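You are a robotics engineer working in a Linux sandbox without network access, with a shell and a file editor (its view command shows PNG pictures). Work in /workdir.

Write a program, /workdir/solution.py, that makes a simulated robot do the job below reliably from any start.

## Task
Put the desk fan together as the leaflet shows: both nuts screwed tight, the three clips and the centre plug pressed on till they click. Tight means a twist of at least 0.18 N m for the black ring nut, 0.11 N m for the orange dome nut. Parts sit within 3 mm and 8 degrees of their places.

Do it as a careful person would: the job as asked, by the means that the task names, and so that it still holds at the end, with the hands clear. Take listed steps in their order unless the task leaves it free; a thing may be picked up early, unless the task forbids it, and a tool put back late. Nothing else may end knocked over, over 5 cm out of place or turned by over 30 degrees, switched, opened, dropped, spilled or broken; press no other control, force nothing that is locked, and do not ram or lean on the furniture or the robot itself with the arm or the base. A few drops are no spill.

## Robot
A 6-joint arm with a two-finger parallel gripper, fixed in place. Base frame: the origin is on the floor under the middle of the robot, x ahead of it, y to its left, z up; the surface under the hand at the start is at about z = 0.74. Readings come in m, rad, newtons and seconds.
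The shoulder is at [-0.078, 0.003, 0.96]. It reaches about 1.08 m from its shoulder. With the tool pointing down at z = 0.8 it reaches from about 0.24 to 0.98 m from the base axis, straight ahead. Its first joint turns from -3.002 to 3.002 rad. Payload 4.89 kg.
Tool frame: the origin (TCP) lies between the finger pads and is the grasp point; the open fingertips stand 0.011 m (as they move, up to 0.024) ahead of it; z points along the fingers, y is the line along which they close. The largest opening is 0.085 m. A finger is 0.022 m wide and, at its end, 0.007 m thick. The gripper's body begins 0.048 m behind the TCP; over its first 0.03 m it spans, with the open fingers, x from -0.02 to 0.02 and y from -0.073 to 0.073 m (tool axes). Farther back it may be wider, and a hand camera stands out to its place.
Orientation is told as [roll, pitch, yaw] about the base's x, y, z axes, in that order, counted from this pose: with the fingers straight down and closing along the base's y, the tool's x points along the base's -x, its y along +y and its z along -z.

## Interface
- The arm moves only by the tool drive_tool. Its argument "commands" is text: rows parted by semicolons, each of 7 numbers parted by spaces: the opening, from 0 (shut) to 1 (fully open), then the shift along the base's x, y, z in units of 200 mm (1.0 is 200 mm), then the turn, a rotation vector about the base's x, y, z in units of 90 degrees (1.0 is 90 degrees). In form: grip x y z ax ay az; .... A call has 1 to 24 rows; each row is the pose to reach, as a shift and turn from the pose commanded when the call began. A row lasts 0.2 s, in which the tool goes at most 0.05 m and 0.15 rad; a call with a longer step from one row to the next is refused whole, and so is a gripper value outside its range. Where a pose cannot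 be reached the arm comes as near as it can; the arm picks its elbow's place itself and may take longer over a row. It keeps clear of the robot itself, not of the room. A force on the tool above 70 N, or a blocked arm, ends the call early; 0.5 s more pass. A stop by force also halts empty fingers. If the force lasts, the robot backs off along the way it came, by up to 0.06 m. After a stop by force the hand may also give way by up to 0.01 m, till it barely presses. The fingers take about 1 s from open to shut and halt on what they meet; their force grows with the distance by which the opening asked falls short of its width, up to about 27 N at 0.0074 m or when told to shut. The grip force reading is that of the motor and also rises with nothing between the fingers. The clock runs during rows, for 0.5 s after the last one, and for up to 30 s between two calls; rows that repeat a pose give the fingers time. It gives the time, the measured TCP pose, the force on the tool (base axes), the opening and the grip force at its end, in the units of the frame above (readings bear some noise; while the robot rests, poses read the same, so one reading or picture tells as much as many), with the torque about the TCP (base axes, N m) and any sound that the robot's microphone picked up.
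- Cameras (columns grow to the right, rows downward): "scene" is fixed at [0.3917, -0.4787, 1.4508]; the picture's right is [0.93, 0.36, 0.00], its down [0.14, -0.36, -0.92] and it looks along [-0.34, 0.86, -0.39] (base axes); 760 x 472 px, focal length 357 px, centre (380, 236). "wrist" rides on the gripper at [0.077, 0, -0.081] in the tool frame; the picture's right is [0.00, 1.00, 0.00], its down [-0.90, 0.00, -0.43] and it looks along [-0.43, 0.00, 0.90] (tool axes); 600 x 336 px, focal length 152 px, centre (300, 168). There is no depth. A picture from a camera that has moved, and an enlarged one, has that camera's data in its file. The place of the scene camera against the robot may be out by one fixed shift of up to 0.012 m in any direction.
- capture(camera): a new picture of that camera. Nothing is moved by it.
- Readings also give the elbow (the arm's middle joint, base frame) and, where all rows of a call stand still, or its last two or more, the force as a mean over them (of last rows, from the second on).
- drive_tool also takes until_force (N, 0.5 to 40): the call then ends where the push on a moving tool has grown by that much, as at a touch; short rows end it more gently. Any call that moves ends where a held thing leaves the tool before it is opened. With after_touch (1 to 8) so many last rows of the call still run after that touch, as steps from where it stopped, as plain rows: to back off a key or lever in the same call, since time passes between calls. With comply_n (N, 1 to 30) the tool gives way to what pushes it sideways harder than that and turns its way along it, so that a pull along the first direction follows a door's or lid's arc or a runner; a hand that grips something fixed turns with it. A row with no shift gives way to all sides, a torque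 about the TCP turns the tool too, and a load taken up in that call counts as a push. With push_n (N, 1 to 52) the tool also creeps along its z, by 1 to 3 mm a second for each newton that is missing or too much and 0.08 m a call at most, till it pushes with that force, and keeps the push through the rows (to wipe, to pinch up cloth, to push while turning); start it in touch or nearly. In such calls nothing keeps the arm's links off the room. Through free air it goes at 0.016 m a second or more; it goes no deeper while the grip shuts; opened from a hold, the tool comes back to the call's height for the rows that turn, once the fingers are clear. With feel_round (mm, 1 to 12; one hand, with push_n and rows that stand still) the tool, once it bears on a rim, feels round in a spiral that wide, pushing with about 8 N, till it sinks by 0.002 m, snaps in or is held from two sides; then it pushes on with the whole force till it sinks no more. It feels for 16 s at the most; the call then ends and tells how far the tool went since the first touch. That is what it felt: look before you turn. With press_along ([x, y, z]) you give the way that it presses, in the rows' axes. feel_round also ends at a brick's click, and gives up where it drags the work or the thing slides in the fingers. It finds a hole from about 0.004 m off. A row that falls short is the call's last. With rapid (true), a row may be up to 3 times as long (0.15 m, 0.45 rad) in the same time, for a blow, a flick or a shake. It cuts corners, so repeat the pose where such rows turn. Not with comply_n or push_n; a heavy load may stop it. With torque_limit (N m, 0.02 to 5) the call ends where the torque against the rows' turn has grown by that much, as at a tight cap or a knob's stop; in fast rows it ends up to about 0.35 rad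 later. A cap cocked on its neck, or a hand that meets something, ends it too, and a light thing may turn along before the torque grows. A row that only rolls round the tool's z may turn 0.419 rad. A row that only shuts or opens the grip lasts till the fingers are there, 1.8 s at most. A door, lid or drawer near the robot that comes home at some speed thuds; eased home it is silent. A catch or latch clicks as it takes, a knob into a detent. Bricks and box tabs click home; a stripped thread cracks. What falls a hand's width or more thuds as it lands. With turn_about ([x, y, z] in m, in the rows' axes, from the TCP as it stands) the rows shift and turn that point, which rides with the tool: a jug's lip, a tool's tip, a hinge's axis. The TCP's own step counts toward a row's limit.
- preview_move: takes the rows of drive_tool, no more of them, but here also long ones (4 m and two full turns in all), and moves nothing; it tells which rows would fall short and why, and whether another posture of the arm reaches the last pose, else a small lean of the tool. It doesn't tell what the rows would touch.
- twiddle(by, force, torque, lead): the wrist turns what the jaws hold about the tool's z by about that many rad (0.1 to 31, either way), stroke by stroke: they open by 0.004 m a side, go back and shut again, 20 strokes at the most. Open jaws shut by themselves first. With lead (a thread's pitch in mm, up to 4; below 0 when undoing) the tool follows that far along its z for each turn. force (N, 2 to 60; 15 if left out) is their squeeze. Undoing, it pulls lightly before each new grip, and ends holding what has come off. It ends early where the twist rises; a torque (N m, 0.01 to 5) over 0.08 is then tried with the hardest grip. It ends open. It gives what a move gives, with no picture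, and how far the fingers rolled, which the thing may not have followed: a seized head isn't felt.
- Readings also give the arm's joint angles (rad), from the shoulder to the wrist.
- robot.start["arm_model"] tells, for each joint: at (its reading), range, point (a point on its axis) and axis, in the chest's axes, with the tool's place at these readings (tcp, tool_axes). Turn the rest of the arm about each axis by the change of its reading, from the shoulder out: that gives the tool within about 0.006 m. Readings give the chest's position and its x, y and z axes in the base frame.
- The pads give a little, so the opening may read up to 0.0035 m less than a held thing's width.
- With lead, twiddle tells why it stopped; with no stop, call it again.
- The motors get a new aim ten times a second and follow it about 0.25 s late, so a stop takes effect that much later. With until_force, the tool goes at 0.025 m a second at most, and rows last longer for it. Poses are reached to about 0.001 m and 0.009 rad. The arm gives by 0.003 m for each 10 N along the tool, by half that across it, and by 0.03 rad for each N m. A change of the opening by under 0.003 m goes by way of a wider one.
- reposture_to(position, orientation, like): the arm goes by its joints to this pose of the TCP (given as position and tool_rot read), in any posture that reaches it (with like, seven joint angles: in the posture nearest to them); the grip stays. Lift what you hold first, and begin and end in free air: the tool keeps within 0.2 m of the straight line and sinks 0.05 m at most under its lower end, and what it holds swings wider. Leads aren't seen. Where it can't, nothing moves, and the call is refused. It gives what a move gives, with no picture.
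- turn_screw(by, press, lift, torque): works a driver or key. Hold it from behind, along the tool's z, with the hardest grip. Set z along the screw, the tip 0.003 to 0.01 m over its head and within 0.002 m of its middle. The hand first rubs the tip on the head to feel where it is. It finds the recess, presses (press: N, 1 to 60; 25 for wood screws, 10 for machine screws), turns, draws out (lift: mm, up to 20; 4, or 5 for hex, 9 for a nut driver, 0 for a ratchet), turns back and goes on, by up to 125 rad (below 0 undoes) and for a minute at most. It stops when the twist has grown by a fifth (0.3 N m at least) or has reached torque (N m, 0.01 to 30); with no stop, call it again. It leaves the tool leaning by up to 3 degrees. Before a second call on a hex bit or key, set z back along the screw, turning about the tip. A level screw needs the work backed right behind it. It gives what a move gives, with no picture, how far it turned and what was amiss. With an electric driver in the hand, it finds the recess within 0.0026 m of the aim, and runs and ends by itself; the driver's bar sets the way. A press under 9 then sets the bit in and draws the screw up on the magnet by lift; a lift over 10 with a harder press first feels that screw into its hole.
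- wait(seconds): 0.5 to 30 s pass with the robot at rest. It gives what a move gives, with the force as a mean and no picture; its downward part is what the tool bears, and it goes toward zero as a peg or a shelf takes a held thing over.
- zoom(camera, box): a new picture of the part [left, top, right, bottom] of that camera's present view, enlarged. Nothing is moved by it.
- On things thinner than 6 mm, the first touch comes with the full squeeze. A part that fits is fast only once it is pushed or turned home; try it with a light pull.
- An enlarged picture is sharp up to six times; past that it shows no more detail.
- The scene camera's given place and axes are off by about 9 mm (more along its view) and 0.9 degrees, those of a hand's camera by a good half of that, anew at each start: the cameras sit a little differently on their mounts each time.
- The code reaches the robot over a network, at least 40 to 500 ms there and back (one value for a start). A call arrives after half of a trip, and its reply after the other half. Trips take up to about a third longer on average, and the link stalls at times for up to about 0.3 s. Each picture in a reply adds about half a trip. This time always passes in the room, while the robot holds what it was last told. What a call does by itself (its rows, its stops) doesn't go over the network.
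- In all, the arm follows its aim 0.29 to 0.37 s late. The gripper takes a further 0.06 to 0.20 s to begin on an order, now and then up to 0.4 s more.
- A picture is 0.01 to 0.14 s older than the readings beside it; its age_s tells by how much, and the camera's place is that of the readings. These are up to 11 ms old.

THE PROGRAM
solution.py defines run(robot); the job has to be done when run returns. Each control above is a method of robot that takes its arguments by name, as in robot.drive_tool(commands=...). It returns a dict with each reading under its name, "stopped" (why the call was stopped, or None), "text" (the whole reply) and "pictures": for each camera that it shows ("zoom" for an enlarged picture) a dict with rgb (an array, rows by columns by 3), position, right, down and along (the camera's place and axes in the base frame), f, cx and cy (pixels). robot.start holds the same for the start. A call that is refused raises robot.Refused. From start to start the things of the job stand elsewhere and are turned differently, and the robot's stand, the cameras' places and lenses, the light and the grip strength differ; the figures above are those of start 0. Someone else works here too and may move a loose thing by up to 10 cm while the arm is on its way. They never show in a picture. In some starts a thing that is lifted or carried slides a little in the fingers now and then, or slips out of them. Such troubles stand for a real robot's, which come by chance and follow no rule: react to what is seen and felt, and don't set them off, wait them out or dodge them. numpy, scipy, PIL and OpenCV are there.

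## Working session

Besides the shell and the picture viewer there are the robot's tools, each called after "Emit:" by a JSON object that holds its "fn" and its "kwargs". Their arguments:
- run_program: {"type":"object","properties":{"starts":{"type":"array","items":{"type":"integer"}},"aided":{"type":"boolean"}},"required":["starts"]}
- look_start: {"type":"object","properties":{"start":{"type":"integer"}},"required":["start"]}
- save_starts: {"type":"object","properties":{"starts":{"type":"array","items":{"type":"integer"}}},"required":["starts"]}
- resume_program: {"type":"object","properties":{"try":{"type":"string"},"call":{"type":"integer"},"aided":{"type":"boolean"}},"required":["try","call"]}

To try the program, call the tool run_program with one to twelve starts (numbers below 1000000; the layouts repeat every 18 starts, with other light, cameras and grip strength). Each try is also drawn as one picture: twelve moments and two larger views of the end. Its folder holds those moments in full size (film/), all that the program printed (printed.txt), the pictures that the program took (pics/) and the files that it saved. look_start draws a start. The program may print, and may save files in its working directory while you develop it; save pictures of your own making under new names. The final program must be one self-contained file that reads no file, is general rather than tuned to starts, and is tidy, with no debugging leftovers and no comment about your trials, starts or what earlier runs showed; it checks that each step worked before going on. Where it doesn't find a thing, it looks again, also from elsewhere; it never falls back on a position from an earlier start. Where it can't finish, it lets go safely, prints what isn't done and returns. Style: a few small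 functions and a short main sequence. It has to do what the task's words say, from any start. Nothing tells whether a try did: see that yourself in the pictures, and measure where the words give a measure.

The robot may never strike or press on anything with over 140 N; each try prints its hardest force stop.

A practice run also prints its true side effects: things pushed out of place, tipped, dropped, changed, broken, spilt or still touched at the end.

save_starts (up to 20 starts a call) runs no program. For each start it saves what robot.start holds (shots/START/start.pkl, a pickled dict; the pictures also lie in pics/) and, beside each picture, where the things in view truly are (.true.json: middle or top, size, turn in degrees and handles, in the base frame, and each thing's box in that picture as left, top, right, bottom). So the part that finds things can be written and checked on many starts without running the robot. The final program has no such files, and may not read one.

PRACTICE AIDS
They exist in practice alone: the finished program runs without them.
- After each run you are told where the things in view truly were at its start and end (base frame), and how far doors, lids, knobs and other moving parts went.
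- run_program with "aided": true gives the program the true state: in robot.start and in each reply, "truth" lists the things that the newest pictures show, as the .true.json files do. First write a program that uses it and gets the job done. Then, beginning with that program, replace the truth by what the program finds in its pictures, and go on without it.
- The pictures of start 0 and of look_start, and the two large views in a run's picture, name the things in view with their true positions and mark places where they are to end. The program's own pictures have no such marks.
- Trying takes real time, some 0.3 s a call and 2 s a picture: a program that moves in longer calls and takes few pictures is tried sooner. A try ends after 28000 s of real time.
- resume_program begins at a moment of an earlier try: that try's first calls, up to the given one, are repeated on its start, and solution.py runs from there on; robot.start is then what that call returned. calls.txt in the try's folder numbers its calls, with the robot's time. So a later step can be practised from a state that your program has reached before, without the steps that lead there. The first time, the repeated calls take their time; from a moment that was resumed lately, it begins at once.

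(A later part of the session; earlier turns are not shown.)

View /tmp/m.png

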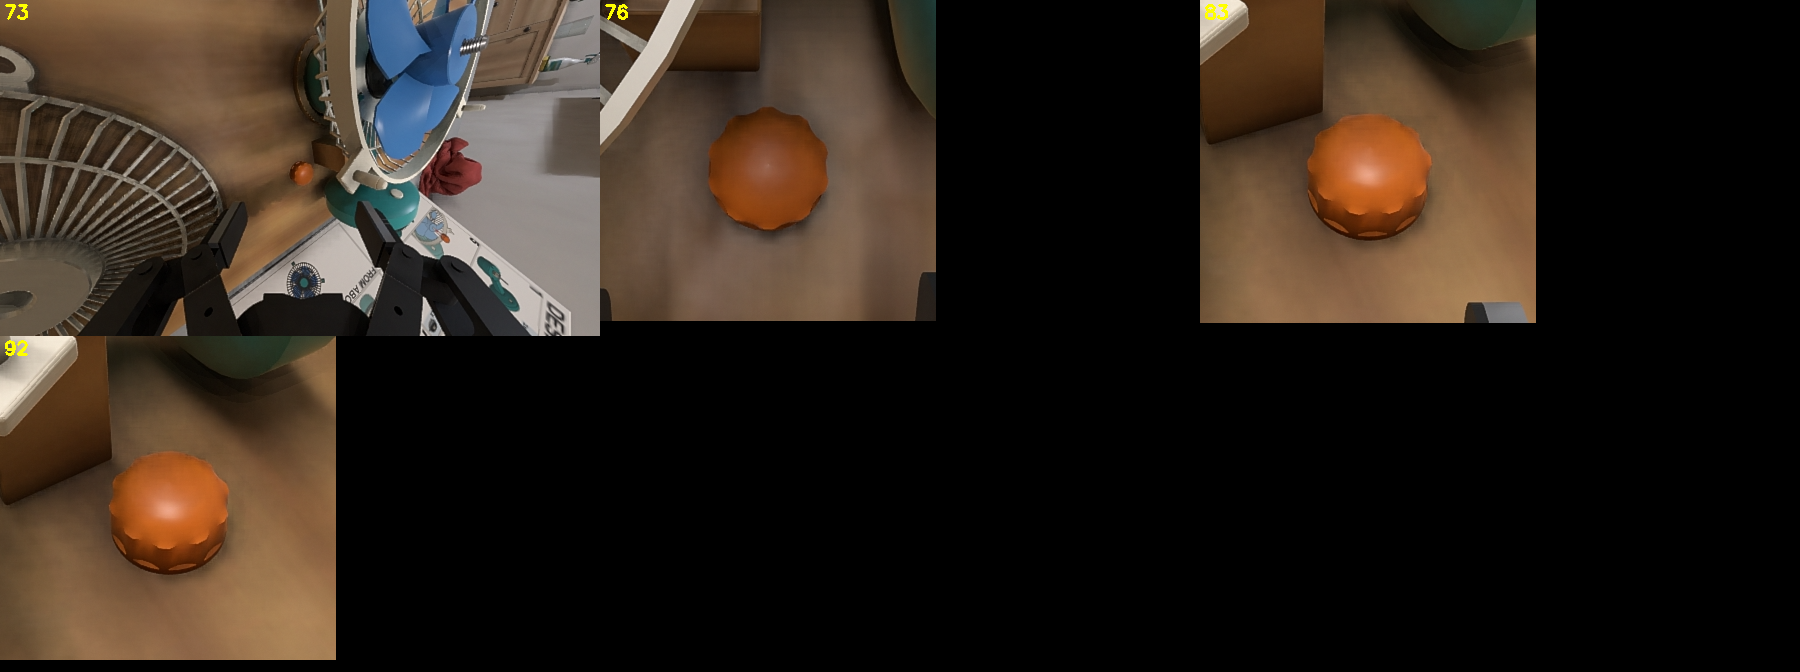

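```bash
cd /workdir/dev; wc -l p*.py; cat p4_job.py
```

```text
  359 p1_vision.py
  141 p2_arm.py
  291 p3_bench.py
  712 p4_job.py
 1503 total

# ---------------------------------------------------------------- getting about and looking


def carried(arm):
    """The balls that outline the hand and what it holds."""
    balls = gripper_balls(max(arm.width, 0.085 * arm.opening))
    return np.r_[balls, outline_balls(arm.held, arm.grip)] if arm.held else balls


def travel(arm, bench, goal):
    """Goes to the goal over all that may be in the way. A part is kept low, so that it cannot fall far."""
    blocks, balls = bench.anywhere(0 if arm.held else 0.045), carried(arm)
    step = 0.03 if arm.held else 0.045
    route = [arm.pose] + path([arm.pose, goal], step)

    def raised(tool, level):
        return in_reach(tool.shifted((level - tool.p[2]) * Z))

    def is_clear(tool):
        return min(room(blocks, [tool], balls), arm_room(blocks, [tool])) > 0.01

    needs = []
    for tool in route:
        needs.append(min(arm.pose.p[2], goal.p[2]) if arm.held else tool.p[2])
        while needs[-1] < bench.board.p[2] + 0.3 and not is_clear(raised(tool, needs[-1])):
            needs[-1] += 0.008
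    levels = [min(max(needs[:i + 2]), max(needs[max(i - 1, 0):])) for i in range(len(route))]
    arm.move(*map(raised, route, levels), goal, step=step)


def viewpoint(arm, bench, point, distance, other=None, facing=Z):
    """Brings the open hand to where its camera sees a point well, from another side than the other view did."""
    blocks, here, options = bench.fixed() + bench.floor(), coordinates(arm.pose), []
    covering = [block for block in bench.fixed() if gap([block], point) > 0.02]
    leans = [0 * Z] + [tilt * heading(way) for tilt in (0.3, 0.6) for way in rad(np.arange(0, 360, 45))]
    for yaw, lean in product(rad(np.arange(0, 360, 20)), leans):
        tool = in_reach(hand(point, yaw, lean) @ upright(-distance * Z))
        cost = (1 + 3 * between(facing, Z)) * between(-tool.axis, facing) + 0.15 * abs(coordinates(tool)[5] - here[5])
        cost += 20 * np.linalg.norm(tool.local(point) - distance * Z)
        if other:
            cost += 4 * crowding(between(unit(tool.at(CAMERA.p) - point), unit(other.camera.p - point)), 0.7)
        if abs(posture(tool)[1]) < 2.8:
            options += [(cost + more, tool @ upright(-back * Z)) for back, more in ((0, 0), (0.04, 2), (0.09, 3))]

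    def penalty(tool):
        way_down = [in_reach(tool.shifted(rise * Z)) for rise in (0, 0.04)]
        nearest = min(room(blocks, way_down, gripper_balls(0.085)), arm_room(blocks, way_down))
        return 8 * crowding(nearest, 0.015) + 0.5 * hidden(covering, tool.at(CAMERA.p), point + 0.012 * SIDES).sum()

    arm.set_opening(0.085)
    travel(arm, bench, in_reach(cheapest(options, penalty)))


def look_at(arm, name, point, margin=0.012):
    return arm.look(point, 2.4 * SHAPES[name].radius + margin)


def sight_motor(arm, centre, reach):
    """Where a wide picture shows the motor's face, each place with the direction of the fan's foot."""
    view, grid = arm.look(), grid_about(centre, reach)
    ways = rad(np.arange(0, 360, 2))
    for spot in [spot for spot in find_spots(view, "motor", grid, view.shows(grid))[0] if spot.strength > 0.5][:3]:
        rays = spot.p - 0.01 * Z + np.arange(0.052, 0.11, 0.003)[:, None, None] * heading(ways)
        teal = (view.sample(view.map("teal", 0.6), view.project(rays)) * view.shows(rays)).mean(0)
        yield upright(spot.p, ways[sum(np.roll(teal, k) for k in range(-6, 7)).argmax()])


def find_fan(arm):
    """Looks over the table for the motor, each sighting from two sides for fear of glare; returns its rough pose."""
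    ways = bearing(arm.pose.p - SHOULDER) + np.array([0, 0.6, -0.6, 0, 1.2, 0, -1.2])
    for position in SHOULDER + 0.45 * heading(np.clip(ways, -1.4, 2.2)) + 0.16 * Z:
        arm.move(*map(in_reach, path([arm.pose, hand(position, azimuth(position))])))
        for beyond, sighting in product((0, 0.14), sight_motor(arm, np.r_[position[:2], TABLE_TOP - TABLE], 0.6)):
            facing = azimuth(sighting.p)
            arm.move(in_reach(hand(sighting.p + 0.24 * Z + beyond * heading(facing), facing)))
            for guess in sight_motor(arm, sighting.p, 0.2):
                found = fit([arm.look(guess.p, 0.2)], SHAPES["motor"], [guess], spread_of(10, (1, 1, 5)), 0.008)
                if found.score > 0.4:
                    return upright(found.pose.p, found.pose.yaw)
    raise Failure("the fan's body was not found")


# For each picture of the motor: the hand's turn, its lean to the side, and the motor's place in the tool frame.
CALIBRATION = [(0, 0, (0, 0, 0.3)), (-1.5, -0.6, (0, 0, 0.1)), (-1.5, 0.6, (0.1, 0, 0.06)),
               (0, 0.6, (0.05, -0.13, 0.1)), (0, -0.6, (0.05, 0.13, 0.1)),
               (1.5, -0.6, (0, 0, 0.1)), (1.5, 0, (0, 0, 0.1))]


def calibrate(arm, motor):
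    """Sees the motor from all sides, to learn both its pose and how the camera sits on the hand."""
    views, facing = [], azimuth(motor.p)
    for turn, lean, offset in CALIBRATION:
        tool = hand(motor.p, facing + turn, lean * heading(facing)) @ upright(-np.array(offset))
        travel(arm, Bench(motor), in_reach(tool))
        views.append(arm.look(motor.p, 0.14))
    poses = [fit([view], SHAPES["motor"], [motor], spread_of(8, (1, 1, 3)), 0.008).pose for view in views]
    change, scale = np.zeros(12), np.r_[[0.01] * 3, [0.02] * 3, [0.02] * 3, 0.003, 0.003, 0.1]

    def apply(change):
        for view in views:
            view.remount(change[:6])
        return motor.turned(rot(change[9:]), motor.p).shifted(change[6:9])

    def errors(change):
        pose = apply(change)
        return np.concatenate([misses(e, pose) * e.strength for e in edges if e] + [change / scale])

    for _ in range(4):
        edges = [find_edges(view, SHAPES[name], pose, 0) for view, pose in zip(views, poses)
                 for name in ("motor", "boss")]
        change = least_squares(errors, change, loss="cauchy", f_scale=0.7, x_scale=scale).x
        poses = [apply(change)] * len(views)
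    if np.median([score(view, SHAPES["boss"], poses[0]) for view in views]) < 0.4:
        raise Failure("the camera could not be set up on the motor")
    arm.mount = change[:6]
    return upright(poses[0].p, poses[0].yaw)


# Places over the board and turns of the hand from which the bench is looked over; the second set peers under the fan.
SURVEYS = [[(-0.03, 0.29, 0), (-0.06, 0, 0), (0.15, -0.08, 90), (-0.03, -0.29, 0)],
           [(0.08, -0.42, 90), (-0.13, -0.22, 0), (-0.13, 0.22, 0), (0.08, 0.42, -90), (0.12, 0.1, -90),
            (0, -0.15, 90)]]
ROUND_THE_FAN = [(0, 0.25, 0), (0.12, 0.14, -90), (-0.14, 0.1, 0), (-0.14, -0.1, 0), (0.12, -0.14, 90), (0, -0.25, 0)]


def survey(arm, bench, stations):
    """Takes wide pictures from high over the board and notes what they show."""
    views = []
    arm.set_opening(0.085)
    for x, y, turn in stations:
        travel(arm, bench, in_reach(hand(bench.board.at(np.array([x, y, 0.2])), bench.board.yaw + rad(turn))))
        views.append(arm.look())
        bench.update(views[-1])
    return views


def tippings(*tilts):
    """Rotations that tip a part: for each (degrees, count), by that much toward so many sides."""
    return [rot(rad(tilt) * heading(2 * np.pi * k / count)) for tilt, count in tilts for k in range(count)]


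def rolls(name, step=0.2):
    """The turns of a part about its axis that make it look different."""
    symmetry = SHAPES[name].symmetry
    return [upright(0 * Z, turn) for turn in (np.arange(0, 2 * np.pi / symmetry, step) if symmetry else [0])]


def attitudes(name, point):
    """Guesses for a part that lies on the surface at a point: upright, tipped, on its side or overturned."""
    tilts = [(0, 1)] + [(180, 1)] * (name != "back guard") + [(33, 6), (90, 8), (150, 4)] * (name not in HUBS)
    poses = [Pose(point - turn @ SHAPES[name].middle, turn) @ roll for turn in tippings(*tilts) for roll in rolls(name)]
    return [pose.shifted((point[2] - outline_balls(name, pose)[:, 2].min()) * Z) for pose in poses]


def fluted_end_up(views, pose):
    """The pose of the ring nut, overturned if its wavy outline shows at the end that was taken for its underside."""
    shape, waves = SHAPES["ring nut"], np.zeros(2, complex)
    for edges in filter(None, (find_edges(view, shape, pose, 0) for view in views)):
        x, y, z = edges.points.T
        bulge = np.clip(misses(edges, pose) / edges.grain, -5, 5) * edges.strength
        wave = bulge * np.exp(1j * FLUTES * np.arctan2(y, x))
        waves += [wave[end & (np.hypot(x, y) > 0.02)].sum() for end in (z < 0.002, z > 0.012)]
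    overturned = pose @ Pose(shape.height * Z, DOWN)
    return pose if abs(waves[1]) > abs(waves[0]) else refine(views, shape, overturned, spread_of(2, 3), (0, 0))


def identify(views, name, hint):
    """The best fit of a part that lies as hinted, or in whatever way on the surface at the hint's origin."""
    shape, free, resting = SHAPES[name], spread_of(10, 15), spread_of((10, 10, 0.02), (0.05, 0.05, 15))
    reach = min(0.004 + 0.2 * shape.radius, 0.014)
    nudges = [0.7 * reach * way for way in (0 * Z, Z, -Z, *SIDES)]
    rough = fit(views, shape, [*map(hint.shifted, nudges), *attitudes(name, hint.p)], free, reach).pose
    rough = fit(views, shape, map(rough.shifted, nudges), free, reach).pose
    middle = rough.at(shape.middle)
    guesses = attitudes(name, np.r_[middle[:2], hint.p[2]])
    again = [rough @ roll for roll in rolls(name)] + [pose.shifted(middle - pose.at(shape.middle)) for pose in guesses]
    rivals = fit(views, shape, again, free, reach / 2), fit(views, shape, guesses, resting, reach / 2)
    found = fit(views, shape, [rival.pose for rival in rivals], free, 0)
    return Fit(found.score, fluted_end_up(views, found.pose)) if name == "ring nut" else found


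def go_near(arm, bench, name, pose, other=None):
    """Goes to where a part that lies in this pose is seen well; returns its middle."""
    middle, facing = pose.at(SHAPES[name].middle), pose.axis * np.copysign(1, pose.axis[2])
    viewpoint(arm, bench, middle, 0.07 + 0.8 * SHAPES[name].radius, other, facing)
    return middle


def seen_on_bench(arm, bench, name):
    """Goes to the likeliest spots of a part; yields its rough pose there if a near picture bears the spot out."""
    tried = []
    for _ in range(6):
        spots = [s.p for s in bench.spots[name] if all(np.linalg.norm(s.p - p) > 0.015 for p in tried)]
        if not spots or len(tried) > 1:
            return
        go_near(arm, bench, name, upright(bench.ground(spots[0])))
        bench.update(arm.look())
        near = [s.p for s in bench.spots[name] if np.linalg.norm(s.p - spots[0]) < 0.012 + 0.4 * SHAPES[name].radius]
        if near:
            tried.append(near[0])
            yield upright(bench.ground(near[0]))
            bench.update(arm.look())


def seen_by_hub(arm, bench, name):
    """Looks at the fan from all round; yields the poses in which a large part may lie or lean on it."""
    views = survey(arm, bench, ROUND_THE_FAN)
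    turns = tippings((0, 1), (15, 6), (30, 12), (45, 17), (60, 20), (150, 12), (165, 6), (180, 1))
    for hub in find_hubs(views, name, bench.fan.p):
        guesses = [Pose(hub - HUBS[name][1 + int(turn[2, 2] > 0)] * MM * turn[:, 2], turn) @ roll
                   for turn in turns for roll in rolls(name, 0.32 if name == "rotor" else np.pi)]
        nearest = sorted(views, key=lambda view: np.linalg.norm(view.camera.p - hub))[:3]
        found = fit(nearest, SHAPES[name], guesses, spread_of(5, 10), 0.01)
        if found.score > 0.38:
            yield found.pose


def seen_by_colour(arm, bench, name):
    """Looks down on the fan; yields the rough poses in which a small part may lie on it."""
    shape = SHAPES[name]
    viewpoint(arm, bench, bench.fan.p + bench.top() * Z, 0.09)
    view, grid = arm.look(), bench.deck(grid_about(bench.fan.p, 0.17)) + shape.middle
    spots = bench.distinct(name, find_spots(view, name, grid, view.shows(grid))[0], [])
    yield from [upright(s.p - shape.middle) for s in spots if s.p[2] > bench.fan.p[2] and s.strength > 0.5][:2]


def seen_on_fan(arm, bench, name):
    """Yields poses for a part that has fallen on the fan, last that of its own place."""
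    yield from (seen_by_hub if name in HUBS else seen_by_colour)(arm, bench, name)
    if name != "front guard":  # Its hub would have shown.
        yield bench.places(name)[0].shifted(0.003 * Z)


def sightings(arm, bench, name, astray):
    """Yields rough poses for a part, searching more and more widely; the fan comes first if it went astray there."""
    if astray:
        yield from seen_on_fan(arm, bench, name)
    yield from seen_on_bench(arm, bench, name)
    for stations in 2 * SURVEYS:
        survey(arm, bench, stations)
        yield from seen_on_bench(arm, bench, name)
        if stations is SURVEYS[0]:
            yield from seen_on_fan(arm, bench, name)


def locate(arm, bench, name, astray=False):
    """Finds a part; returns its pose and two close pictures of it."""
    for hint in sightings(arm, bench, name, astray):
        views = [look_at(arm, name, go_near(arm, bench, name, hint), 0.03)]
        views.append(look_at(arm, name, go_near(arm, bench, name, hint, views[0]), 0.03))
        found = identify(views, name, hint)
        middle = found.pose.at(SHAPES[name].middle)
        lowest = bench.board.p[2] + TABLE + min(SHAPES[name].height / 2, SHAPES[name].radius) - 0.004
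        if found.score > 0.42 and middle[2] > lowest and all(view.shows(middle, 40) for view in views):
            bench.expect(name, middle)
            return levelled(name, found.pose), views
        bench.forget(name, hint.p)
    raise Failure(f"the {name} was not found")


def levelled(name, pose):
    """A small part that seems to lean just a little stands upright."""
    if SHAPES[name].symmetry or between(pose.axis, Z) > rad(5):
        return pose
    return pose.turned(swing(pose.axis, Z), pose.at(SHAPES[name].middle))


# ---------------------------------------------------------------- taking and setting down

# How far the hand may lean with its camera up and with its camera down, and how far the fingertips reach past a waist.
CAMERA_UP, CAMERA_DOWN, BITE = rad(62), rad(30), 4 * MM


def skew(grip):
    """How far a held part's top leans toward the camera."""
    return np.arctan2(grip.axis[0], -grip.axis[2])


def fit_to_mount(name, angle):
    return abs(angle) < (0.2 if name == "clip" else 0.45)


def rim_grasps(part):
    """Grasps on a guard's rim, between its tabs; on an overturned guard they lean so as to turn it over."""
    height, leans = (PARTS["back guard"].waist, (0, 0.2, -0.2)) if part.axis[2] > 0 else (6 * MM, [np.pi - CAMERA_DOWN])
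    for way, side, lean in product(rad([45, 75, 165, 195, 285, 315]), (1, -1), leans):
        place = part @ upright(0.0839 * heading(way) + height * Z, way + side * np.pi / 2)
        yield 3 * abs(lean), place @ Pose(0 * Z, rot(lean * Y) @ DOWN) @ upright((BITE - fingertip(RIM)) * Z)
< truncated lines 296-400 >
    if np.linalg.norm(arm.pose.p - grasp.p) < 0.003:
        arm.fingers(0)
        arm.grip = arm.pose.inverse() @ levelled(name, found.pose)
        height = bench.fan.local(part.p)[2]
        rise = max(0.004, bench.top() + 0.004 - height) if height > -0.03 else 0.004  # Off the fan it goes straight up.
        if check_grip(arm, fresh=True) and not arm.probe(arm.pose.shifted(rise * Z), 3):
            arm.move(in_reach(before(arm.pose)), step=0.01)
            if is_holding(arm):
                bench.forget(name, part.at(shape.middle))
                return True
    failed.append(grasp)
    arm.held = None
    arm.fingers(opening)
    arm.move(in_reach(before(grasp)), step=0.015)
    return False


def free_spots(arm, bench):
    """Places on the board or table for the held part, with costs; the way there should lead over no guard."""
    radius, blocks = SHAPES[arm.held].radius, bench.fixed() + bench.loose(None, arm.pose.p)
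    grid = bench.ground(bench.board.at(np.array([(x, y, 0) for x in np.arange(-0.215, 0.15, 0.03)
                                                 for y in np.arange(-0.39, 0.4, 0.03)])))
    cost = 2 * np.linalg.norm(grid - arm.pose.p, axis=1) + 4 * crowding(gap(blocks, grid + 0.013 * Z), radius + 0.05)
    cost += 8 * crowding(np.abs(bench.board.local(grid)[:, 0] + 0.125), radius + 0.03)
    cost += 20 * crowding(bench.from_axis(grid), radius + 0.19)
    cost += 30 * np.maximum(np.abs(np.linalg.norm((grid - SHOULDER)[:, :2], axis=1) - 0.62) - 0.16, 0)
    for point in bench.likely("back guard"):
        cost += np.linalg.norm((np.linspace(arm.pose.p, grid, 12) - point)[..., :2], axis=2).min(0) < 0.1
    return [(cost[index], grid[index]) for index in np.argsort(cost)[:25]]


def set_down(arm, bench):
    """Puts the held part on a free spot, as near upright as the hand can turn it; tells whether it got there."""
    name, angle = arm.held, skew(arm.grip)
    topples = name in HUBS and angle > 2  # Stood on its edge, it falls over toward the fingers as they draw back.
    lean = np.clip(angle - 0.2 * (angle > 0.8), -CAMERA_DOWN, CAMERA_UP + 0.35 * topples) if angle > -0.9 else 0
    retreat = 1.6 * SHAPES[name].radius if topples else 0.026
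    blocks, load = bench.fixed() + bench.loose(None, arm.pose.p), outline_balls(name, arm.grip)[:, :3]
    options, here = [], coordinates(arm.pose)[5]
    for cost, spot in free_spots(arm, bench):
        for turn in rad(np.arange(-150, 151, 15)):
            tool = Pose(0 * Z, rot((azimuth(spot) + turn) * Z) @ rot(lean * Y) @ DOWN)
            tool = tool.shifted(spot - np.r_[tool.at(load).mean(0)[:2], tool.at(load)[:, 2].min()])
            if reachable(tool):
                sideways = min(abs(angle), 1) * abs(abs(turn) - np.pi / 2)
                options.append((cost + 0.05 * abs(coordinates(tool)[5] - here) + sideways, tool))

    def penalty(tool):
        tools = [tool, tool @ upright(-retreat * Z)]
        return (5 * crowding(room(blocks, tools, gripper_balls(arm.width + 0.012)), 0.03)
                + 5 * crowding(arm_room(blocks + bench.floor(), tools), 0.04))

    goal = cheapest(options, penalty)
    travel(arm, bench, goal.shifted(0.015 * Z))
    arrived = is_holding(arm)
    if arrived:
        arm.probe(goal.shifted(-0.012 * Z), 2.5)
        bench.expect(name, (arm.pose @ arm.grip).at(SHAPES[name].middle))
    let_go(arm, retreat)
    return arrived


# ---------------------------------------------------------------- putting the parts on


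def measure(arm, name, guess, spread, rises=(0,)):
    """Fits a part on the fan in a new picture."""
    view = look_at(arm, name, guess.at(SHAPES[name].middle), 0.02)
    return fit([view], SHAPES[name], [guess.shifted(rise * MM * Z) for rise in rises], spread, 0.004)


def line_up(arm, bench, name):
    """Measures where the fan stands now, on the thing that the next part is lined up on."""
    guide, other = PARTS[name].guide, None
    for _ in range(3):
        viewpoint(arm, bench, bench.fan.p + bench.top() * Z, 0.07, other)
        view = look_at(arm, guide, bench.fan.p + SHAPES[guide].middle + PARTS[guide].seat * Z, 0.02)
        known = dict(bench.built)[guide]
        guesses = [known @ roll for roll in rolls(guide)] if guide == "rotor" else [known]
        found = fit([view], SHAPES[guide], guesses, spread_of((3, 3, 0.1), (0.1, 0.1, 3)), 0.004)
        if found.score > 0.4:
            turn = wrap(found.pose.yaw - bench.fan.yaw - np.pi, 2 * np.pi / 3) if "guard" in guide else 0
            bench.fan = upright(np.r_[found.pose.p[:2], bench.fan.p[2]], bench.fan.yaw + turn)
            return
        other = view
    raise Failure(f"the {guide} is not where it should be")


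def best_place(arm, bench):
    """Of the ways that the held part may be turned on the fan, the one that suits the hand."""
    options = []
    for place in bench.places(arm.held):
        tool = place @ arm.grip.inverse()
        cost = 9 * (not reachable(tool)) + 0.1 * abs(posture(tool)[1])
        if arm.held == "clip":  # The pads stand out on one side of it, which must face away from the guard.
            cost += 3 * between(-np.sign(arm.grip.p[0]) * tool.R[:, 0], unit((place.p - bench.fan.p) * [1, 1, 0]))
        options.append((cost, place))
    blocks, balls = bench.body() + bench.backdrop(), gripper_balls(arm.width + 0.012)
    return cheapest(options, lambda place: crowding(room(blocks, [place @ arm.grip.inverse()], balls), 0.012))


def insert(arm, bench):
    """Carries the held part to the fan and slips it on; tells whether it went on. A clip must also click."""
    name, clicks = arm.held, arm.clicks
    part, home = PARTS[name], best_place(arm, bench)
    points = 0.06 * SIDES * ("guard" in name)

    def tool_at(height):
        return home.shifted((height - part.seat) * Z) @ arm.grip.inverse()

    travel(arm, bench, tool_at(bench.top() + 0.012))
    for force in (4, 7, 10):
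        if not check_grip(arm) or not fit_to_mount(name, skew(arm.grip)):
            return False
        arm.move(tool_at(part.entry + 0.003), step=0.015)
        arm.settle(tool_at(part.entry + 0.003), arm.grip.at(points), 0.5 * MM)
        arm.probe(tool_at(part.seat - 0.002), force, (2 if part.entry - part.rest > 0.01 else 1) * MM)
        if arm.clicks == clicks and not check_grip(arm):
            return False
        is_on = bench.fan.local((arm.pose @ arm.grip).p)[2] < part.rest + 1.2 * MM
        if is_on and name in CLICKING and arm.clicks == clicks:
            arm.probe(tool_at(part.seat - 0.008), 22, MM)
        if arm.clicks > clicks or is_on and name not in ("clip", *THREADS):
            return True
        touch = arm.pose
        if arm.probe(touch.shifted(0.005 * Z), 2.5, MM) and is_holding(arm):  # It bears a light pull, so it is on.
            arm.move(touch, step=MM)
            return True
        arm.move(tool_at(part.entry + 0.008), step=0.01)
    return False


def take_hold(arm, bench, name, height, roll):
    """Sets the open fingers about a nut on its thread, the last joint at roll; returns the nut's height, or None."""
    part = PARTS[name]
    found = measure(arm, name, upright(bench.fan.p + height * Z), spread_of((1, 1, 3), 1), (0, -2))
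    if found.score < 0.35 or bench.from_axis(found.pose.p) > 0.005:
        return None
    tool = hand(found.pose.p + (part.waist - BITE + fingertip(part.width)) * Z, azimuth(found.pose.p) - roll)
    arm.roll(roll - posture(arm.pose)[1])
    if np.linalg.norm(tool.p - arm.pose.p) > 0.004:
        arm.move(tool, step=0.01)
    arm.settle(tool, np.array([0.02 * Z, -0.02 * Z]), 0.8 * MM)
    return (found.pose.p - bench.fan.p)[2]


def screw(arm, bench, name):
    """Runs a nut down its thread in long strokes, then tightens it; tells whether the twist was reached."""
    part, (pitch, twist) = PARTS[name], THREADS[name]
    height, over = part.rest, bench.fan.p + (bench.top() + 0.03) * Z
    arm.set_opening(part.width + 0.009)
    if bench.from_axis(arm.pose.p) > 0.02:
        travel(arm, bench, hand(over, azimuth(over)))
    arm.move(hand(np.r_[over[:2], arm.pose.p[2]], coordinates(arm.pose)[5]))
    for _ in range(16):
        if (height := take_hold(arm, bench, name, height, -2.7)) is None:
            return False
        arm.fingers(part.width - 0.0045)
        arm.roll(5.4, 0.86 * pitch + 0.4 * MM, torque_limit=0.07)
        is_down = arm.stopped and height < part.seat + 0.003
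        if arm.stopped and not is_down:  # It binds too early: back to the thread's start.
            arm.roll(-2.7 - posture(arm.pose)[1], -0.5 * pitch)
        arm.fingers(part.width + 0.009)
        if is_down:
            break
    else:
        return False
    for _ in range(4):
        if take_hold(arm, bench, name, part.seat, np.clip(posture(arm.pose)[1], -1.5, 0.5)) is None:
            return False
        arm.note(arm.robot.twiddle(by=6.3, force=15, torque=twist, lead=pitch / MM))
        if "rose to the torque" in arm.text:
            return True
    return False


def press(arm, bench, name, home):
    """Pushes a clip or the plug home with the shut fingers."""
    outward = 0.003 * unit((home.p - bench.fan.p) * [1, 1, 0]) * (name == "clip")
    top = home.p + outward + (SHAPES[name].height + fingertip(0)) * Z
    tool = hand(top, bearing(outward) + np.pi if name == "clip" else azimuth(top))
    tool = tool if reachable(tool) else tool @ upright(0 * Z, np.pi)
    arm.set_opening(0)
    travel(arm, bench, tool.shifted(0.016 * Z))
    arm.fingers(0)
    arm.probe(tool.shifted(-0.01 * Z), 25, MM)
    arm.move(tool.shifted(0.016 * Z))


def confirm(arm, bench, name):
    """Looks, from up to three sides, whether a part is home; if so it counts as built."""
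    shape, home = SHAPES[name], bench.places(name)[0]
    guesses = [home @ roll for roll in rolls(name)] if name == "rotor" else [home]
    guesses += [guess.shifted(0.004 * Z) for guess in guesses]
    spread = spread_of((3, 3, 5), 6) if shape.symmetry else spread_of((0.7, 0.7, 4), 1)
    views = []
    for _ in range(3):
        viewpoint(arm, bench, home.at(shape.height * Z), 0.055, views[-1] if views else None)
        views.append(look_at(arm, name, home.at(shape.middle), 0.025))
        found = fit(views[-2:], shape, guesses, spread, 0.005)
        aside, above, turn = bench.offset(name, found.pose)
        if found.score > 0.4 and aside < 0.004 and abs(above) < 0.002 and turn < 0.1:
            bench.built.append((name, upright(np.r_[found.pose.p[:2], home.p[2]], found.pose.yaw)))
            return True
    return False


def put_on(arm, bench, name, astray, anew, failed):
    """Finds a part and brings it to its place on the fan, unless it lies there and may stay; tells whether it is on."""
    part, views = locate(arm, bench, name, astray)
    aside, above, turn = bench.offset(name, part)
    if name == "dome nut" and aside < 0.08 and -PARTS[name].seat < above < -0.015:
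        raise Failure("the dome nut lies under the rotor")
    if not anew and aside < 0.004 and abs(above) < PARTS[name].rest - PARTS[name].seat + 0.0015 and turn < 0.2:
        bench.forget(name, part.p)
        return True
    if not pick(arm, bench, name, part, views, failed):
        return False
    if fit_to_mount(name, skew(arm.grip)) and insert(arm, bench):
        let_go(arm)
        return True
    if is_holding(arm):
        set_down(arm, bench)
    else:
        arm.held = None
        bench.expect(name, bench.ground((arm.pose @ arm.grip).p))
    return False


def mount(arm, bench, name):
    """One step of the leaflet, tried till it has worked."""
    failed, clicks = [], arm.clicks
    for attempt in range(12):
        astray = attempt > 0 and bench.from_axis(arm.pose.p) < 0.14 + SHAPES[name].radius
        if bench.built and attempt % 3 == 0 and not astray:
            line_up(arm, bench, name)
        if not put_on(arm, bench, name, astray, attempt % 3 == 0, failed):
            continue
        if name in THREADS and not screw(arm, bench, name):
            continue
        if name in CLICKING and arm.clicks <= clicks:
            press(arm, bench, name, bench.places(name)[0])
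        if confirm(arm, bench, name):
            return
    raise Failure(f"the {name} did not go on")


def put_aside(arm, bench, name, astray=False):
    """Takes a part from where it lies and sets it down on a free spot."""
    failed = []
    for _ in range(6):
        if pick(arm, bench, name, *locate(arm, bench, name, astray), failed):
            set_down(arm, bench)
            return
    raise Failure(f"the {name} could not be taken up")


def do_step(arm, bench, name):
    """Mounts a part. If the dome nut is lost, it may lie under the rotor, which then comes off again for it."""
    try:
        mount(arm, bench, name)
    except Failure:
        if name != "dome nut" or arm.held:
            raise
        bench.built.pop()
        for part in ("rotor", "dome nut"):
            put_aside(arm, bench, part, astray=True)
        for part in ("rotor", "dome nut"):
            mount(arm, bench, part)


def in_the_way(bench):
    """The small parts that the guards would come to cover, or that lie in the back guard."""
    small = [(name, spot.p) for name in (*THREADS, *CLICKING) for spot in bench.spots[name][:bench.wanted(name)]
             if spot.strength > 1]
    return [(name, point) for name, point in small if bench.from_axis(point) < 0.118 + SHAPES[name].radius
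            or any(np.linalg.norm((point - guard)[:2]) < 0.075 for guard in bench.likely("back guard"))]


def clear_around_fan(arm, bench):
    """Moves the parts aside that are in the way."""
    failed = []
    for _ in range(8):
        if not in_the_way(bench):
            return
        name, point = in_the_way(bench)[0]
        bench.expect(name, point)
        if pick(arm, bench, name, *locate(arm, bench, name), failed) and not set_down(arm, bench):
            survey(arm, bench, SURVEYS[0])


def set_up(arm):
    """Finds the fan, the board and the loose parts."""
    bench = Bench(calibrate(arm, find_fan(arm)))
    views = survey(arm, bench, SURVEYS[0])
    bench.board = fit(views, SHAPES["board"], [bench.fan], spread_of((2, 2, 0.01), (0.01, 0.01, 2)), 0.015).pose
    return bench


STEPS = ["back guard", "ring nut", "rotor", "dome nut", "front guard", "clip", "clip", "clip", "plug"]


def run(robot):
    arm, bench = Arm(robot), None
    try:
        bench = set_up(arm)
        clear_around_fan(arm, bench)
        for name in STEPS:
            do_step(arm, bench, name)
        if arm.clicks < 4:
            for name, pose in bench.built[-4:]:
                press(arm, bench, name, pose)
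        print("The fan is put together.")
    except (Failure, robot.Refused) as trouble:
        print(f"Stopped: {trouble}. Not done: {', '.join(STEPS[len(bench.built) if bench else 0:])}.")
        if arm.held:
            set_down(arm, bench)
    arm.move(in_reach(arm.pose.shifted(0.06 * Z)))
```

```bash
cd /workdir/dev; cat p3_bench.py
```

```text
# ---------------------------------------------------------------- what is known of the bench


class Failure(Exception):
    """The job cannot go on."""


# guide: the thing that a part is lined up on. width, waist: where the fingers take it. Its heights over the motor's
# face: entry, where it needs aim; rest, where a light push brings it at least; seat, where it is home.
# tiers: the rings that it fills (inner and outer radius, bottom, top).
Part = namedtuple("Part", "guide width waist entry rest seat tiers")
PARTS = {name: Part(guide, *(np.multiply(size, MM) for size in sizes)) for name, (guide, *sizes) in {
    "back guard": ("motor", 3, 31, 14.5, 1.5, 0, [(0, 55, 0, 6), (55, 75, 3, 18), (75, 86, 15, 40)]),
    "ring nut": ("back guard", 43.5, 9, 14.5, 11.3, 3, [(0, 23, 0, 14)]),
    "rotor": ("ring nut", 37, 23.5, 59, 27, 24.2, [(0, 19, 0, 26), (0, 69, 0, 18)]),
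    "dome nut": ("rotor", 28, 7.5, 59, 56.8, 50, [(0, 14, 0, 17)]),
    "front guard": ("back guard", 43, 39.5, 55, 42, 40, [(0, 21.5, 0, 44), (0, 72, 0, 34), (0, 86, 0, 20)]),
    "clip": ("front guard", 14.3, 8.5, 55, 50, 44.6, [(0, 7.5, 0, 16)]),
    "plug": ("front guard", 39, 15, 83.5, 80, 74.3, [(0, 19.5, 0, 22)])}.items()}
THREADS = {"ring nut": (1.5 * MM, 0.26), "dome nut": (1.25 * MM, 0.17)}  # pitch, and the twist to tighten it with
CLICKING = ("clip", "plug")
RIM = PARTS["back guard"].width
TABLE_TOP = 0.74
TABLE, BOARD = -0.074, -0.062  # from the motor's face
STUDS = 0.0965 * heading(rad([0, 120, 240]))

# An obstacle below a pose: a rectangle of half sides hx and hy, grown by outer and hollowed by inner.
Block = namedtuple("Block", "pose hx hy outer inner depth", defaults=(0, 0, 0, -np.inf, 1))


def box(frame, x, y, top):
    return Block(frame @ upright([np.mean(x), np.mean(y), top]), np.ptp(x) / 2, np.ptp(y) / 2)


def blocks_of(name, pose):
    blocks = [Block(pose @ upright(top * Z), outer=outer, inner=inner or -np.inf, depth=top - bottom)
              for inner, outer, bottom, top in PARTS[name].tiers]
    if name == "back guard":
        blocks += [Block(pose @ upright(stud + 0.055 * Z), outer=0.01, depth=0.02) for stud in STUDS]
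    return blocks


def gap(blocks, points):
    """How far each point is from the nearest block; negative inside."""
    nearest = np.full(points.shape[:-1], np.inf)
    for block in blocks:
        x, y, z = np.moveaxis(block.pose.local(points), -1, 0)
        x, y = np.abs(x) - block.hx, np.abs(y) - block.hy
        aside = np.sqrt(np.maximum(x, 0) ** 2 + np.maximum(y, 0) ** 2) + np.minimum(np.maximum(x, y), 0)
        aside, over = np.maximum(aside - block.outer, block.inner - aside), np.maximum(z, -z - block.depth)
        nearest = np.minimum(nearest, np.maximum(np.maximum(aside, over), 0.7 * (aside + over)))
    return nearest


def outline_balls(name, pose):
    """Points round the edges of a part, in the form of gripper_balls."""
    around = heading(rad(np.arange(0, 360, 20)))
    points = [radius * around + z * Z for _, radius, *heights in PARTS[name].tiers for z in heights]
    return np.pad(pose.at(np.concatenate(points)), ((0, 0), (0, 1)))


def room(blocks, tools, balls):
    """The least distance between the blocks and the balls that the tool carries, over several poses."""
    return (gap(blocks, np.array([tool.at(balls[:, :3]) for tool in tools])) - balls[:, 3]).min()


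def arm_room(blocks, tools):
    """The same for the housings at the end of the forearm."""
    return gap(blocks, np.array([posture(tool)[2] for tool in tools])).min() - 0.065


def crowding(distance, wish):
    """A cost that rises from 0 at the wished distance to 1 at contact, and steeply beyond."""
    lack = np.maximum(1 - distance / wish, 0)
    return lack ** 2 + 4 * np.maximum(lack - 1, 0)


def cheapest(options, penalty):
    """Of (cost, option) pairs, the option whose cost and penalty add up to the least."""
    least, best = np.inf, None
    for cost, option in sorted(options, key=lambda pair: pair[0]):
        if cost >= least:
            break
        total = cost + penalty(option)
        if total < least:
            least, best = total, option
    if best is None:
        raise Failure("a place is out of the arm's reach")
    return best


def hidden(blocks, eye, points):
    """Whether blocks stand between points and an eye above them."""
    rise = (eye - points) / (eye - points)[..., 2:]
    return np.any([gap(blocks, points + height * rise) < 0.004 for height in np.arange(0, 0.14, 0.015)], 0)


CELL = 2.5 * MM
Spot = namedtuple("Spot", "strength p")
# Seen from above: the ring that a thing fills with its colour, and one that it leaves free (radii in millimetres).
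RINGS = {"motor": (18, 38, 50, 66), "back guard": (22, 38, 52, 76), "ring nut": (14, 22, 29, 37),
         "rotor": (0, 58, 76, 90), "dome nut": (0, 11, 21, 29), "front guard": (26, 74, 98, 118),
         "clip": (0, 5, 14, 20), "plug": (0, 16, 28, 36)}
# What a thing may be mistaken for, and within what distance of that it is not looked for.
LOOKALIKES = {"clip": {"plug": 0.026}, "dome nut": {"back guard": 0.02},
              "front guard": {"back guard": 0.1, "rotor": 0.09}}


def grid_about(point, reach):
    x, y = np.mgrid[-reach:reach:CELL, -reach:reach:CELL]
    return point + np.stack([x, y, 0 * x], -1)


def ring_sum(image, inner, outer):
    cells = int(outer * MM / CELL)
    distance = np.hypot(*np.mgrid[-cells:cells + 1, -cells:cells + 1]) * CELL / MM
    kernel = ((distance >= inner) & (distance <= outer)).astype(np.float32)
    return cv2.filter2D(image.astype(np.float32), -1, kernel / kernel.sum(), borderType=cv2.BORDER_CONSTANT) + 1e-4


def shrunk(image, cells):
    return cv2.erode(image.astype(np.float32), np.ones((2 * cells + 1,) * 2, np.uint8))


def find_spots(view, name, grid, seen):
    """The places on a grid of points where the picture looks like the thing, and the cells where it surely is not."""
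    level = view.sample(view.map(SHAPES[name].colour, 0.6), view.project(grid))
    if name == "back guard":  # Its plate is broad and white, the front guard's wires are thin and white.
        level = shrunk(level, 2)
    if name == "front guard":
        level = 4 * np.sqrt(cv2.morphologyEx(level, cv2.MORPH_TOPHAT, np.ones((5, 5), np.uint8)))
    (inside, filled), (outside, free, square) = ([ring_sum(seen * level ** power, *radii) for power in range(count)]
                                                 for radii, count in ((RINGS[name][:2], 2), (RINGS[name][2:], 3)))
    told = (inside > (0.65 if RINGS[name][1] > 50 else 0.9)) & (outside > 0.4)
    patchy = np.sqrt(np.abs(square / outside - (free / outside) ** 2))
    heat, inner, spots = told * (filled / inside - free / outside - 0.5 * patchy), shrunk(told, 1), []
    absent = told & (heat < (0.1 if name == "front guard" else 0.25))
    while len(spots) < 6 and heat.max() > 0.25:
        row, column = np.unravel_index(heat.argmax(), heat.shape)
        spots += [Spot(heat[row, column], grid[row, column])] * int(inner[row, column])
        cv2.circle(heat, (int(column), int(row)), int(2.2 * SHAPES[name].radius / CELL), 0, -1)
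    return spots, absent


# A ring on the hub of each large part, round its hole, and the heights of the hub's two faces (millimetres).
HUBS = {"back guard": (23, 0, 3), "rotor": (11, 0, 26), "front guard": (11, 33, 43)}


def find_hubs(views, name, centre):
    """The few points in space near the centre where most pictures show the hole in a large part's hub."""
    cells = round(HUBS[name][0] * MM / CELL)
    ring = cv2.circle(np.zeros((2 * cells + 1,) * 2, np.uint8), (cells, cells), cells, 1)
    grid = np.concatenate([grid_about(centre + height * Z, 0.2) for height in np.arange(TABLE, 0.12, 0.003)])
    votes = np.zeros(grid.shape[:2], np.float32)
    for view in views:
        light, colour = (view.sample(view.map(key, 0.6), view.project(grid)) for key in ("white", SHAPES[name].colour))
        hollow = np.clip(cv2.erode(light, ring) - light, 0, 1.5)
        votes += np.sqrt(hollow) * (cv2.erode(colour, ring) > 1) * view.shows(grid)
    votes = cv2.GaussianBlur(votes, (0, 0), 0.7)
    for _ in range(5):
        hub = grid[np.unravel_index(votes.argmax(), votes.shape)]
        votes[np.linalg.norm(grid - hub, axis=-1) < 0.025] = 0
        yield hub


class Bench:
    """The board, the fan as far as it is built, and where loose parts were last seen.

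    The frames of board and fan have their origin in the middle of the motor's face and x toward the fan's foot.
    """

    def __init__(self, fan):
        self.board = self.fan = fan
        self.built, self.spots = [], {name: [] for name in PARTS}

    def floor(self):
        return [box(self.board, (-2, 2), (-2, 2), TABLE), box(self.board, (-0.125, 0.195), (-0.44, 0.44), BOARD)]

    def body(self):
        discs = [Block(self.board @ upright(top * Z), outer=radius)
                 for radius, top in ((0.054, -0.05), (0.045, 0), (0.014, 0.015), (0.005, 0.059))]
        return discs + [box(self.board, (0.04, 0.115), (-0.04, 0.04), -0.008),
                        box(self.board, (0.115, 0.143), (-0.053, 0.053), 0.043)]

    def backdrop(self):
        """The leaflet, the cloths beside it and the wall."""
        return [Block(self.board @ Pose(np.array([0.312, 0, 0.059]), rot(rad(-54) * Y)), 0.165, 0.245),
                box(self.board, (0.21, 0.5), (0.22, 0.8), -0.01), box(self.board, (0.21, 0.5), (-0.8, -0.22), -0.01),
                box(self.board, (0.41, 2), (-2, 2), 0.9)]

    def mounted(self):
        return [block for part in self.built for block in blocks_of(*part)]

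    def top(self):
        """The height of the fan's highest point over the motor's face."""
        return max([0.059] + [PARTS[name].seat + SHAPES[name].height for name, _ in self.built])

    def fixed(self):
        wooden_block = box(self.board, (-0.016, 0.016), (-0.4, -0.36), BOARD + 0.013)
        return self.body() + self.backdrop() + self.mounted() + [wooden_block]

    def wanted(self, name):
        return (3 if name == "clip" else 1) - [built for built, _ in self.built].count(name)

    def loose(self, but, near):
        """The loose parts as obstacles, without the one of that name which is nearest to a point."""
        blocks = []
        for name in PARTS:
            for point in sorted(self.likely(name), key=lambda point: np.linalg.norm(point - near))[name == but:]:
                blocks += blocks_of(name, upright(self.ground(point) + 3 * MM * Z))
        return blocks

    def likely(self, name):
        return [spot.p for spot in self.spots[name][:self.wanted(name)] if spot.strength > 0.6]

    def anywhere(self, margin):
        """Rough obstacles for travelling: loose parts may lie anywhere, and within the margin on or against the fan."""
        tops = [block.pose.p[2] for name in filter(self.wanted, PARTS) for block in blocks_of(name, upright(0 * Z))]
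        fan = Block(upright(self.board.p + (self.top() + margin) * Z), outer=margin + (0.11 if self.built else 0.05))
        return self.body() + self.backdrop()[:3] + [fan, box(self.board, (-2, 2), (-2, 2), BOARD + max([0.02] + tops))]

    def forget(self, name, point):
        near = SHAPES[name].radius + 0.01
        self.spots[name] = [spot for spot in self.spots[name] if np.linalg.norm((spot.p - point)[:2]) > near]

    def expect(self, name, point):
        self.forget(name, point)
        self.spots[name].insert(0, Spot(9.0, point))

    def places(self, name):
        """The poses in which a part would be home, for each way that it may be turned."""
        home = self.fan @ upright(PARTS[name].seat * Z)
        if name == "clip":
            home = self.fan @ upright(-STUDS[-self.wanted(name)] + PARTS[name].seat * Z)
        turns = np.arange(60, 360, 120) if "guard" in name else np.arange(0, 360, 10)
        return [home @ upright(0 * Z, turn) for turn in rad(turns)]

    def offset(self, name, pose):
        """How far a part is from its place: aside, above, and turned or tipped (in radians)."""
        home = min(self.places(name), key=lambda place: abs(wrap(place.yaw - pose.yaw)))
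        turn = abs(wrap(home.yaw - pose.yaw)) if "guard" in name else 0
        return np.linalg.norm((pose.p - home.p)[:2]), (pose.p - home.p)[2], max(turn, between(pose.axis, Z))

    def from_axis(self, points):
        return np.linalg.norm((points - self.fan.p)[..., :2], axis=-1)

    def ground(self, points):
        """The points, brought down on to the table or the board."""
        low = points * [1, 1, 0] + (self.board.p[2] + TABLE) * Z
        return low + (BOARD - TABLE) * (gap(self.floor()[1:], low) < 0)[..., None] * Z

    def deck(self, points):
        """The points, brought down on to the fan, or else the ground."""
        low = self.ground(points)
        for height in np.arange(0, self.top(), 0.004):
            level = points * [1, 1, 0] + (self.fan.p[2] + height) * Z
            low = np.where(gap(self.body()[:2] + self.mounted(), level)[..., None] < MM, level, low)
        return low

    def update(self, view):
        """Replaces the spots in the part of the bench that a wide picture shows well."""
        eye = view.camera.p
        ground = self.ground(grid_about(eye, 1.2 * (eye - self.board.p - BOARD * Z)[2]))
        seen = (unit(eye - ground)[..., 2] > 0.64) & view.shows(ground + 0.01 * Z)
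        seen &= gap(self.backdrop(), ground) > 0.005
        clear = seen.copy()
        clear[seen] = ~hidden(self.body(), eye, ground[seen] + 0.01 * Z)
        for name in filter(self.wanted, ("plug", *list(PARTS)[:-1])):
            grid = ground + min(SHAPES[name].height / 2, 0.005 if name == "back guard" else 1) * Z
            spots, absent = find_spots(view, name, grid, shrunk(seen if name == "dome nut" else clear, 1))
            empty = grid[shrunk(absent & clear & ~self.shaded(eye, grid), 4) > 0][:, :2]
            kept = [s for s in self.spots[name] if not (np.abs(empty - s.p[:2]).max(1) < CELL).any()]
            self.spots[name] = self.distinct(name, spots, kept)

    def shaded(self, eye, grid):
        """Whether the mounted guard may cover points."""
        level = grid + (eye - grid) * (self.fan.p[2] + 0.03 - grid[..., 2:]) / (eye - grid)[..., 2:]
        return bool(self.built) & (self.from_axis(level) < 0.11)

    def distinct(self, name, new, old):
        """The spots, strongest first, without those that repeat another or are some other thing of that colour."""
        apart = {name: SHAPES[name].radius + 0.007, **LOOKALIKES.get(name, {})}
        taken = [(pose.p, other) for other, pose in self.built if other in apart]
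        taken += [(s.p, other) for other in LOOKALIKES.get(name, {}) for s in self.spots[other][:self.wanted(other)]]
        kept, ranks = [], [(s.strength, s) for s in new] + [(0.6 * min(s.strength, 2), s) for s in old]
        for _, spot in sorted(ranks, key=lambda rank: -rank[0]):
            if all(np.linalg.norm((spot.p - p)[:2]) > apart[other] for p, other in taken):
                kept.append(spot)
                taken.append((spot.p, name))
        return sorted(kept, key=lambda spot: -spot.strength)
```

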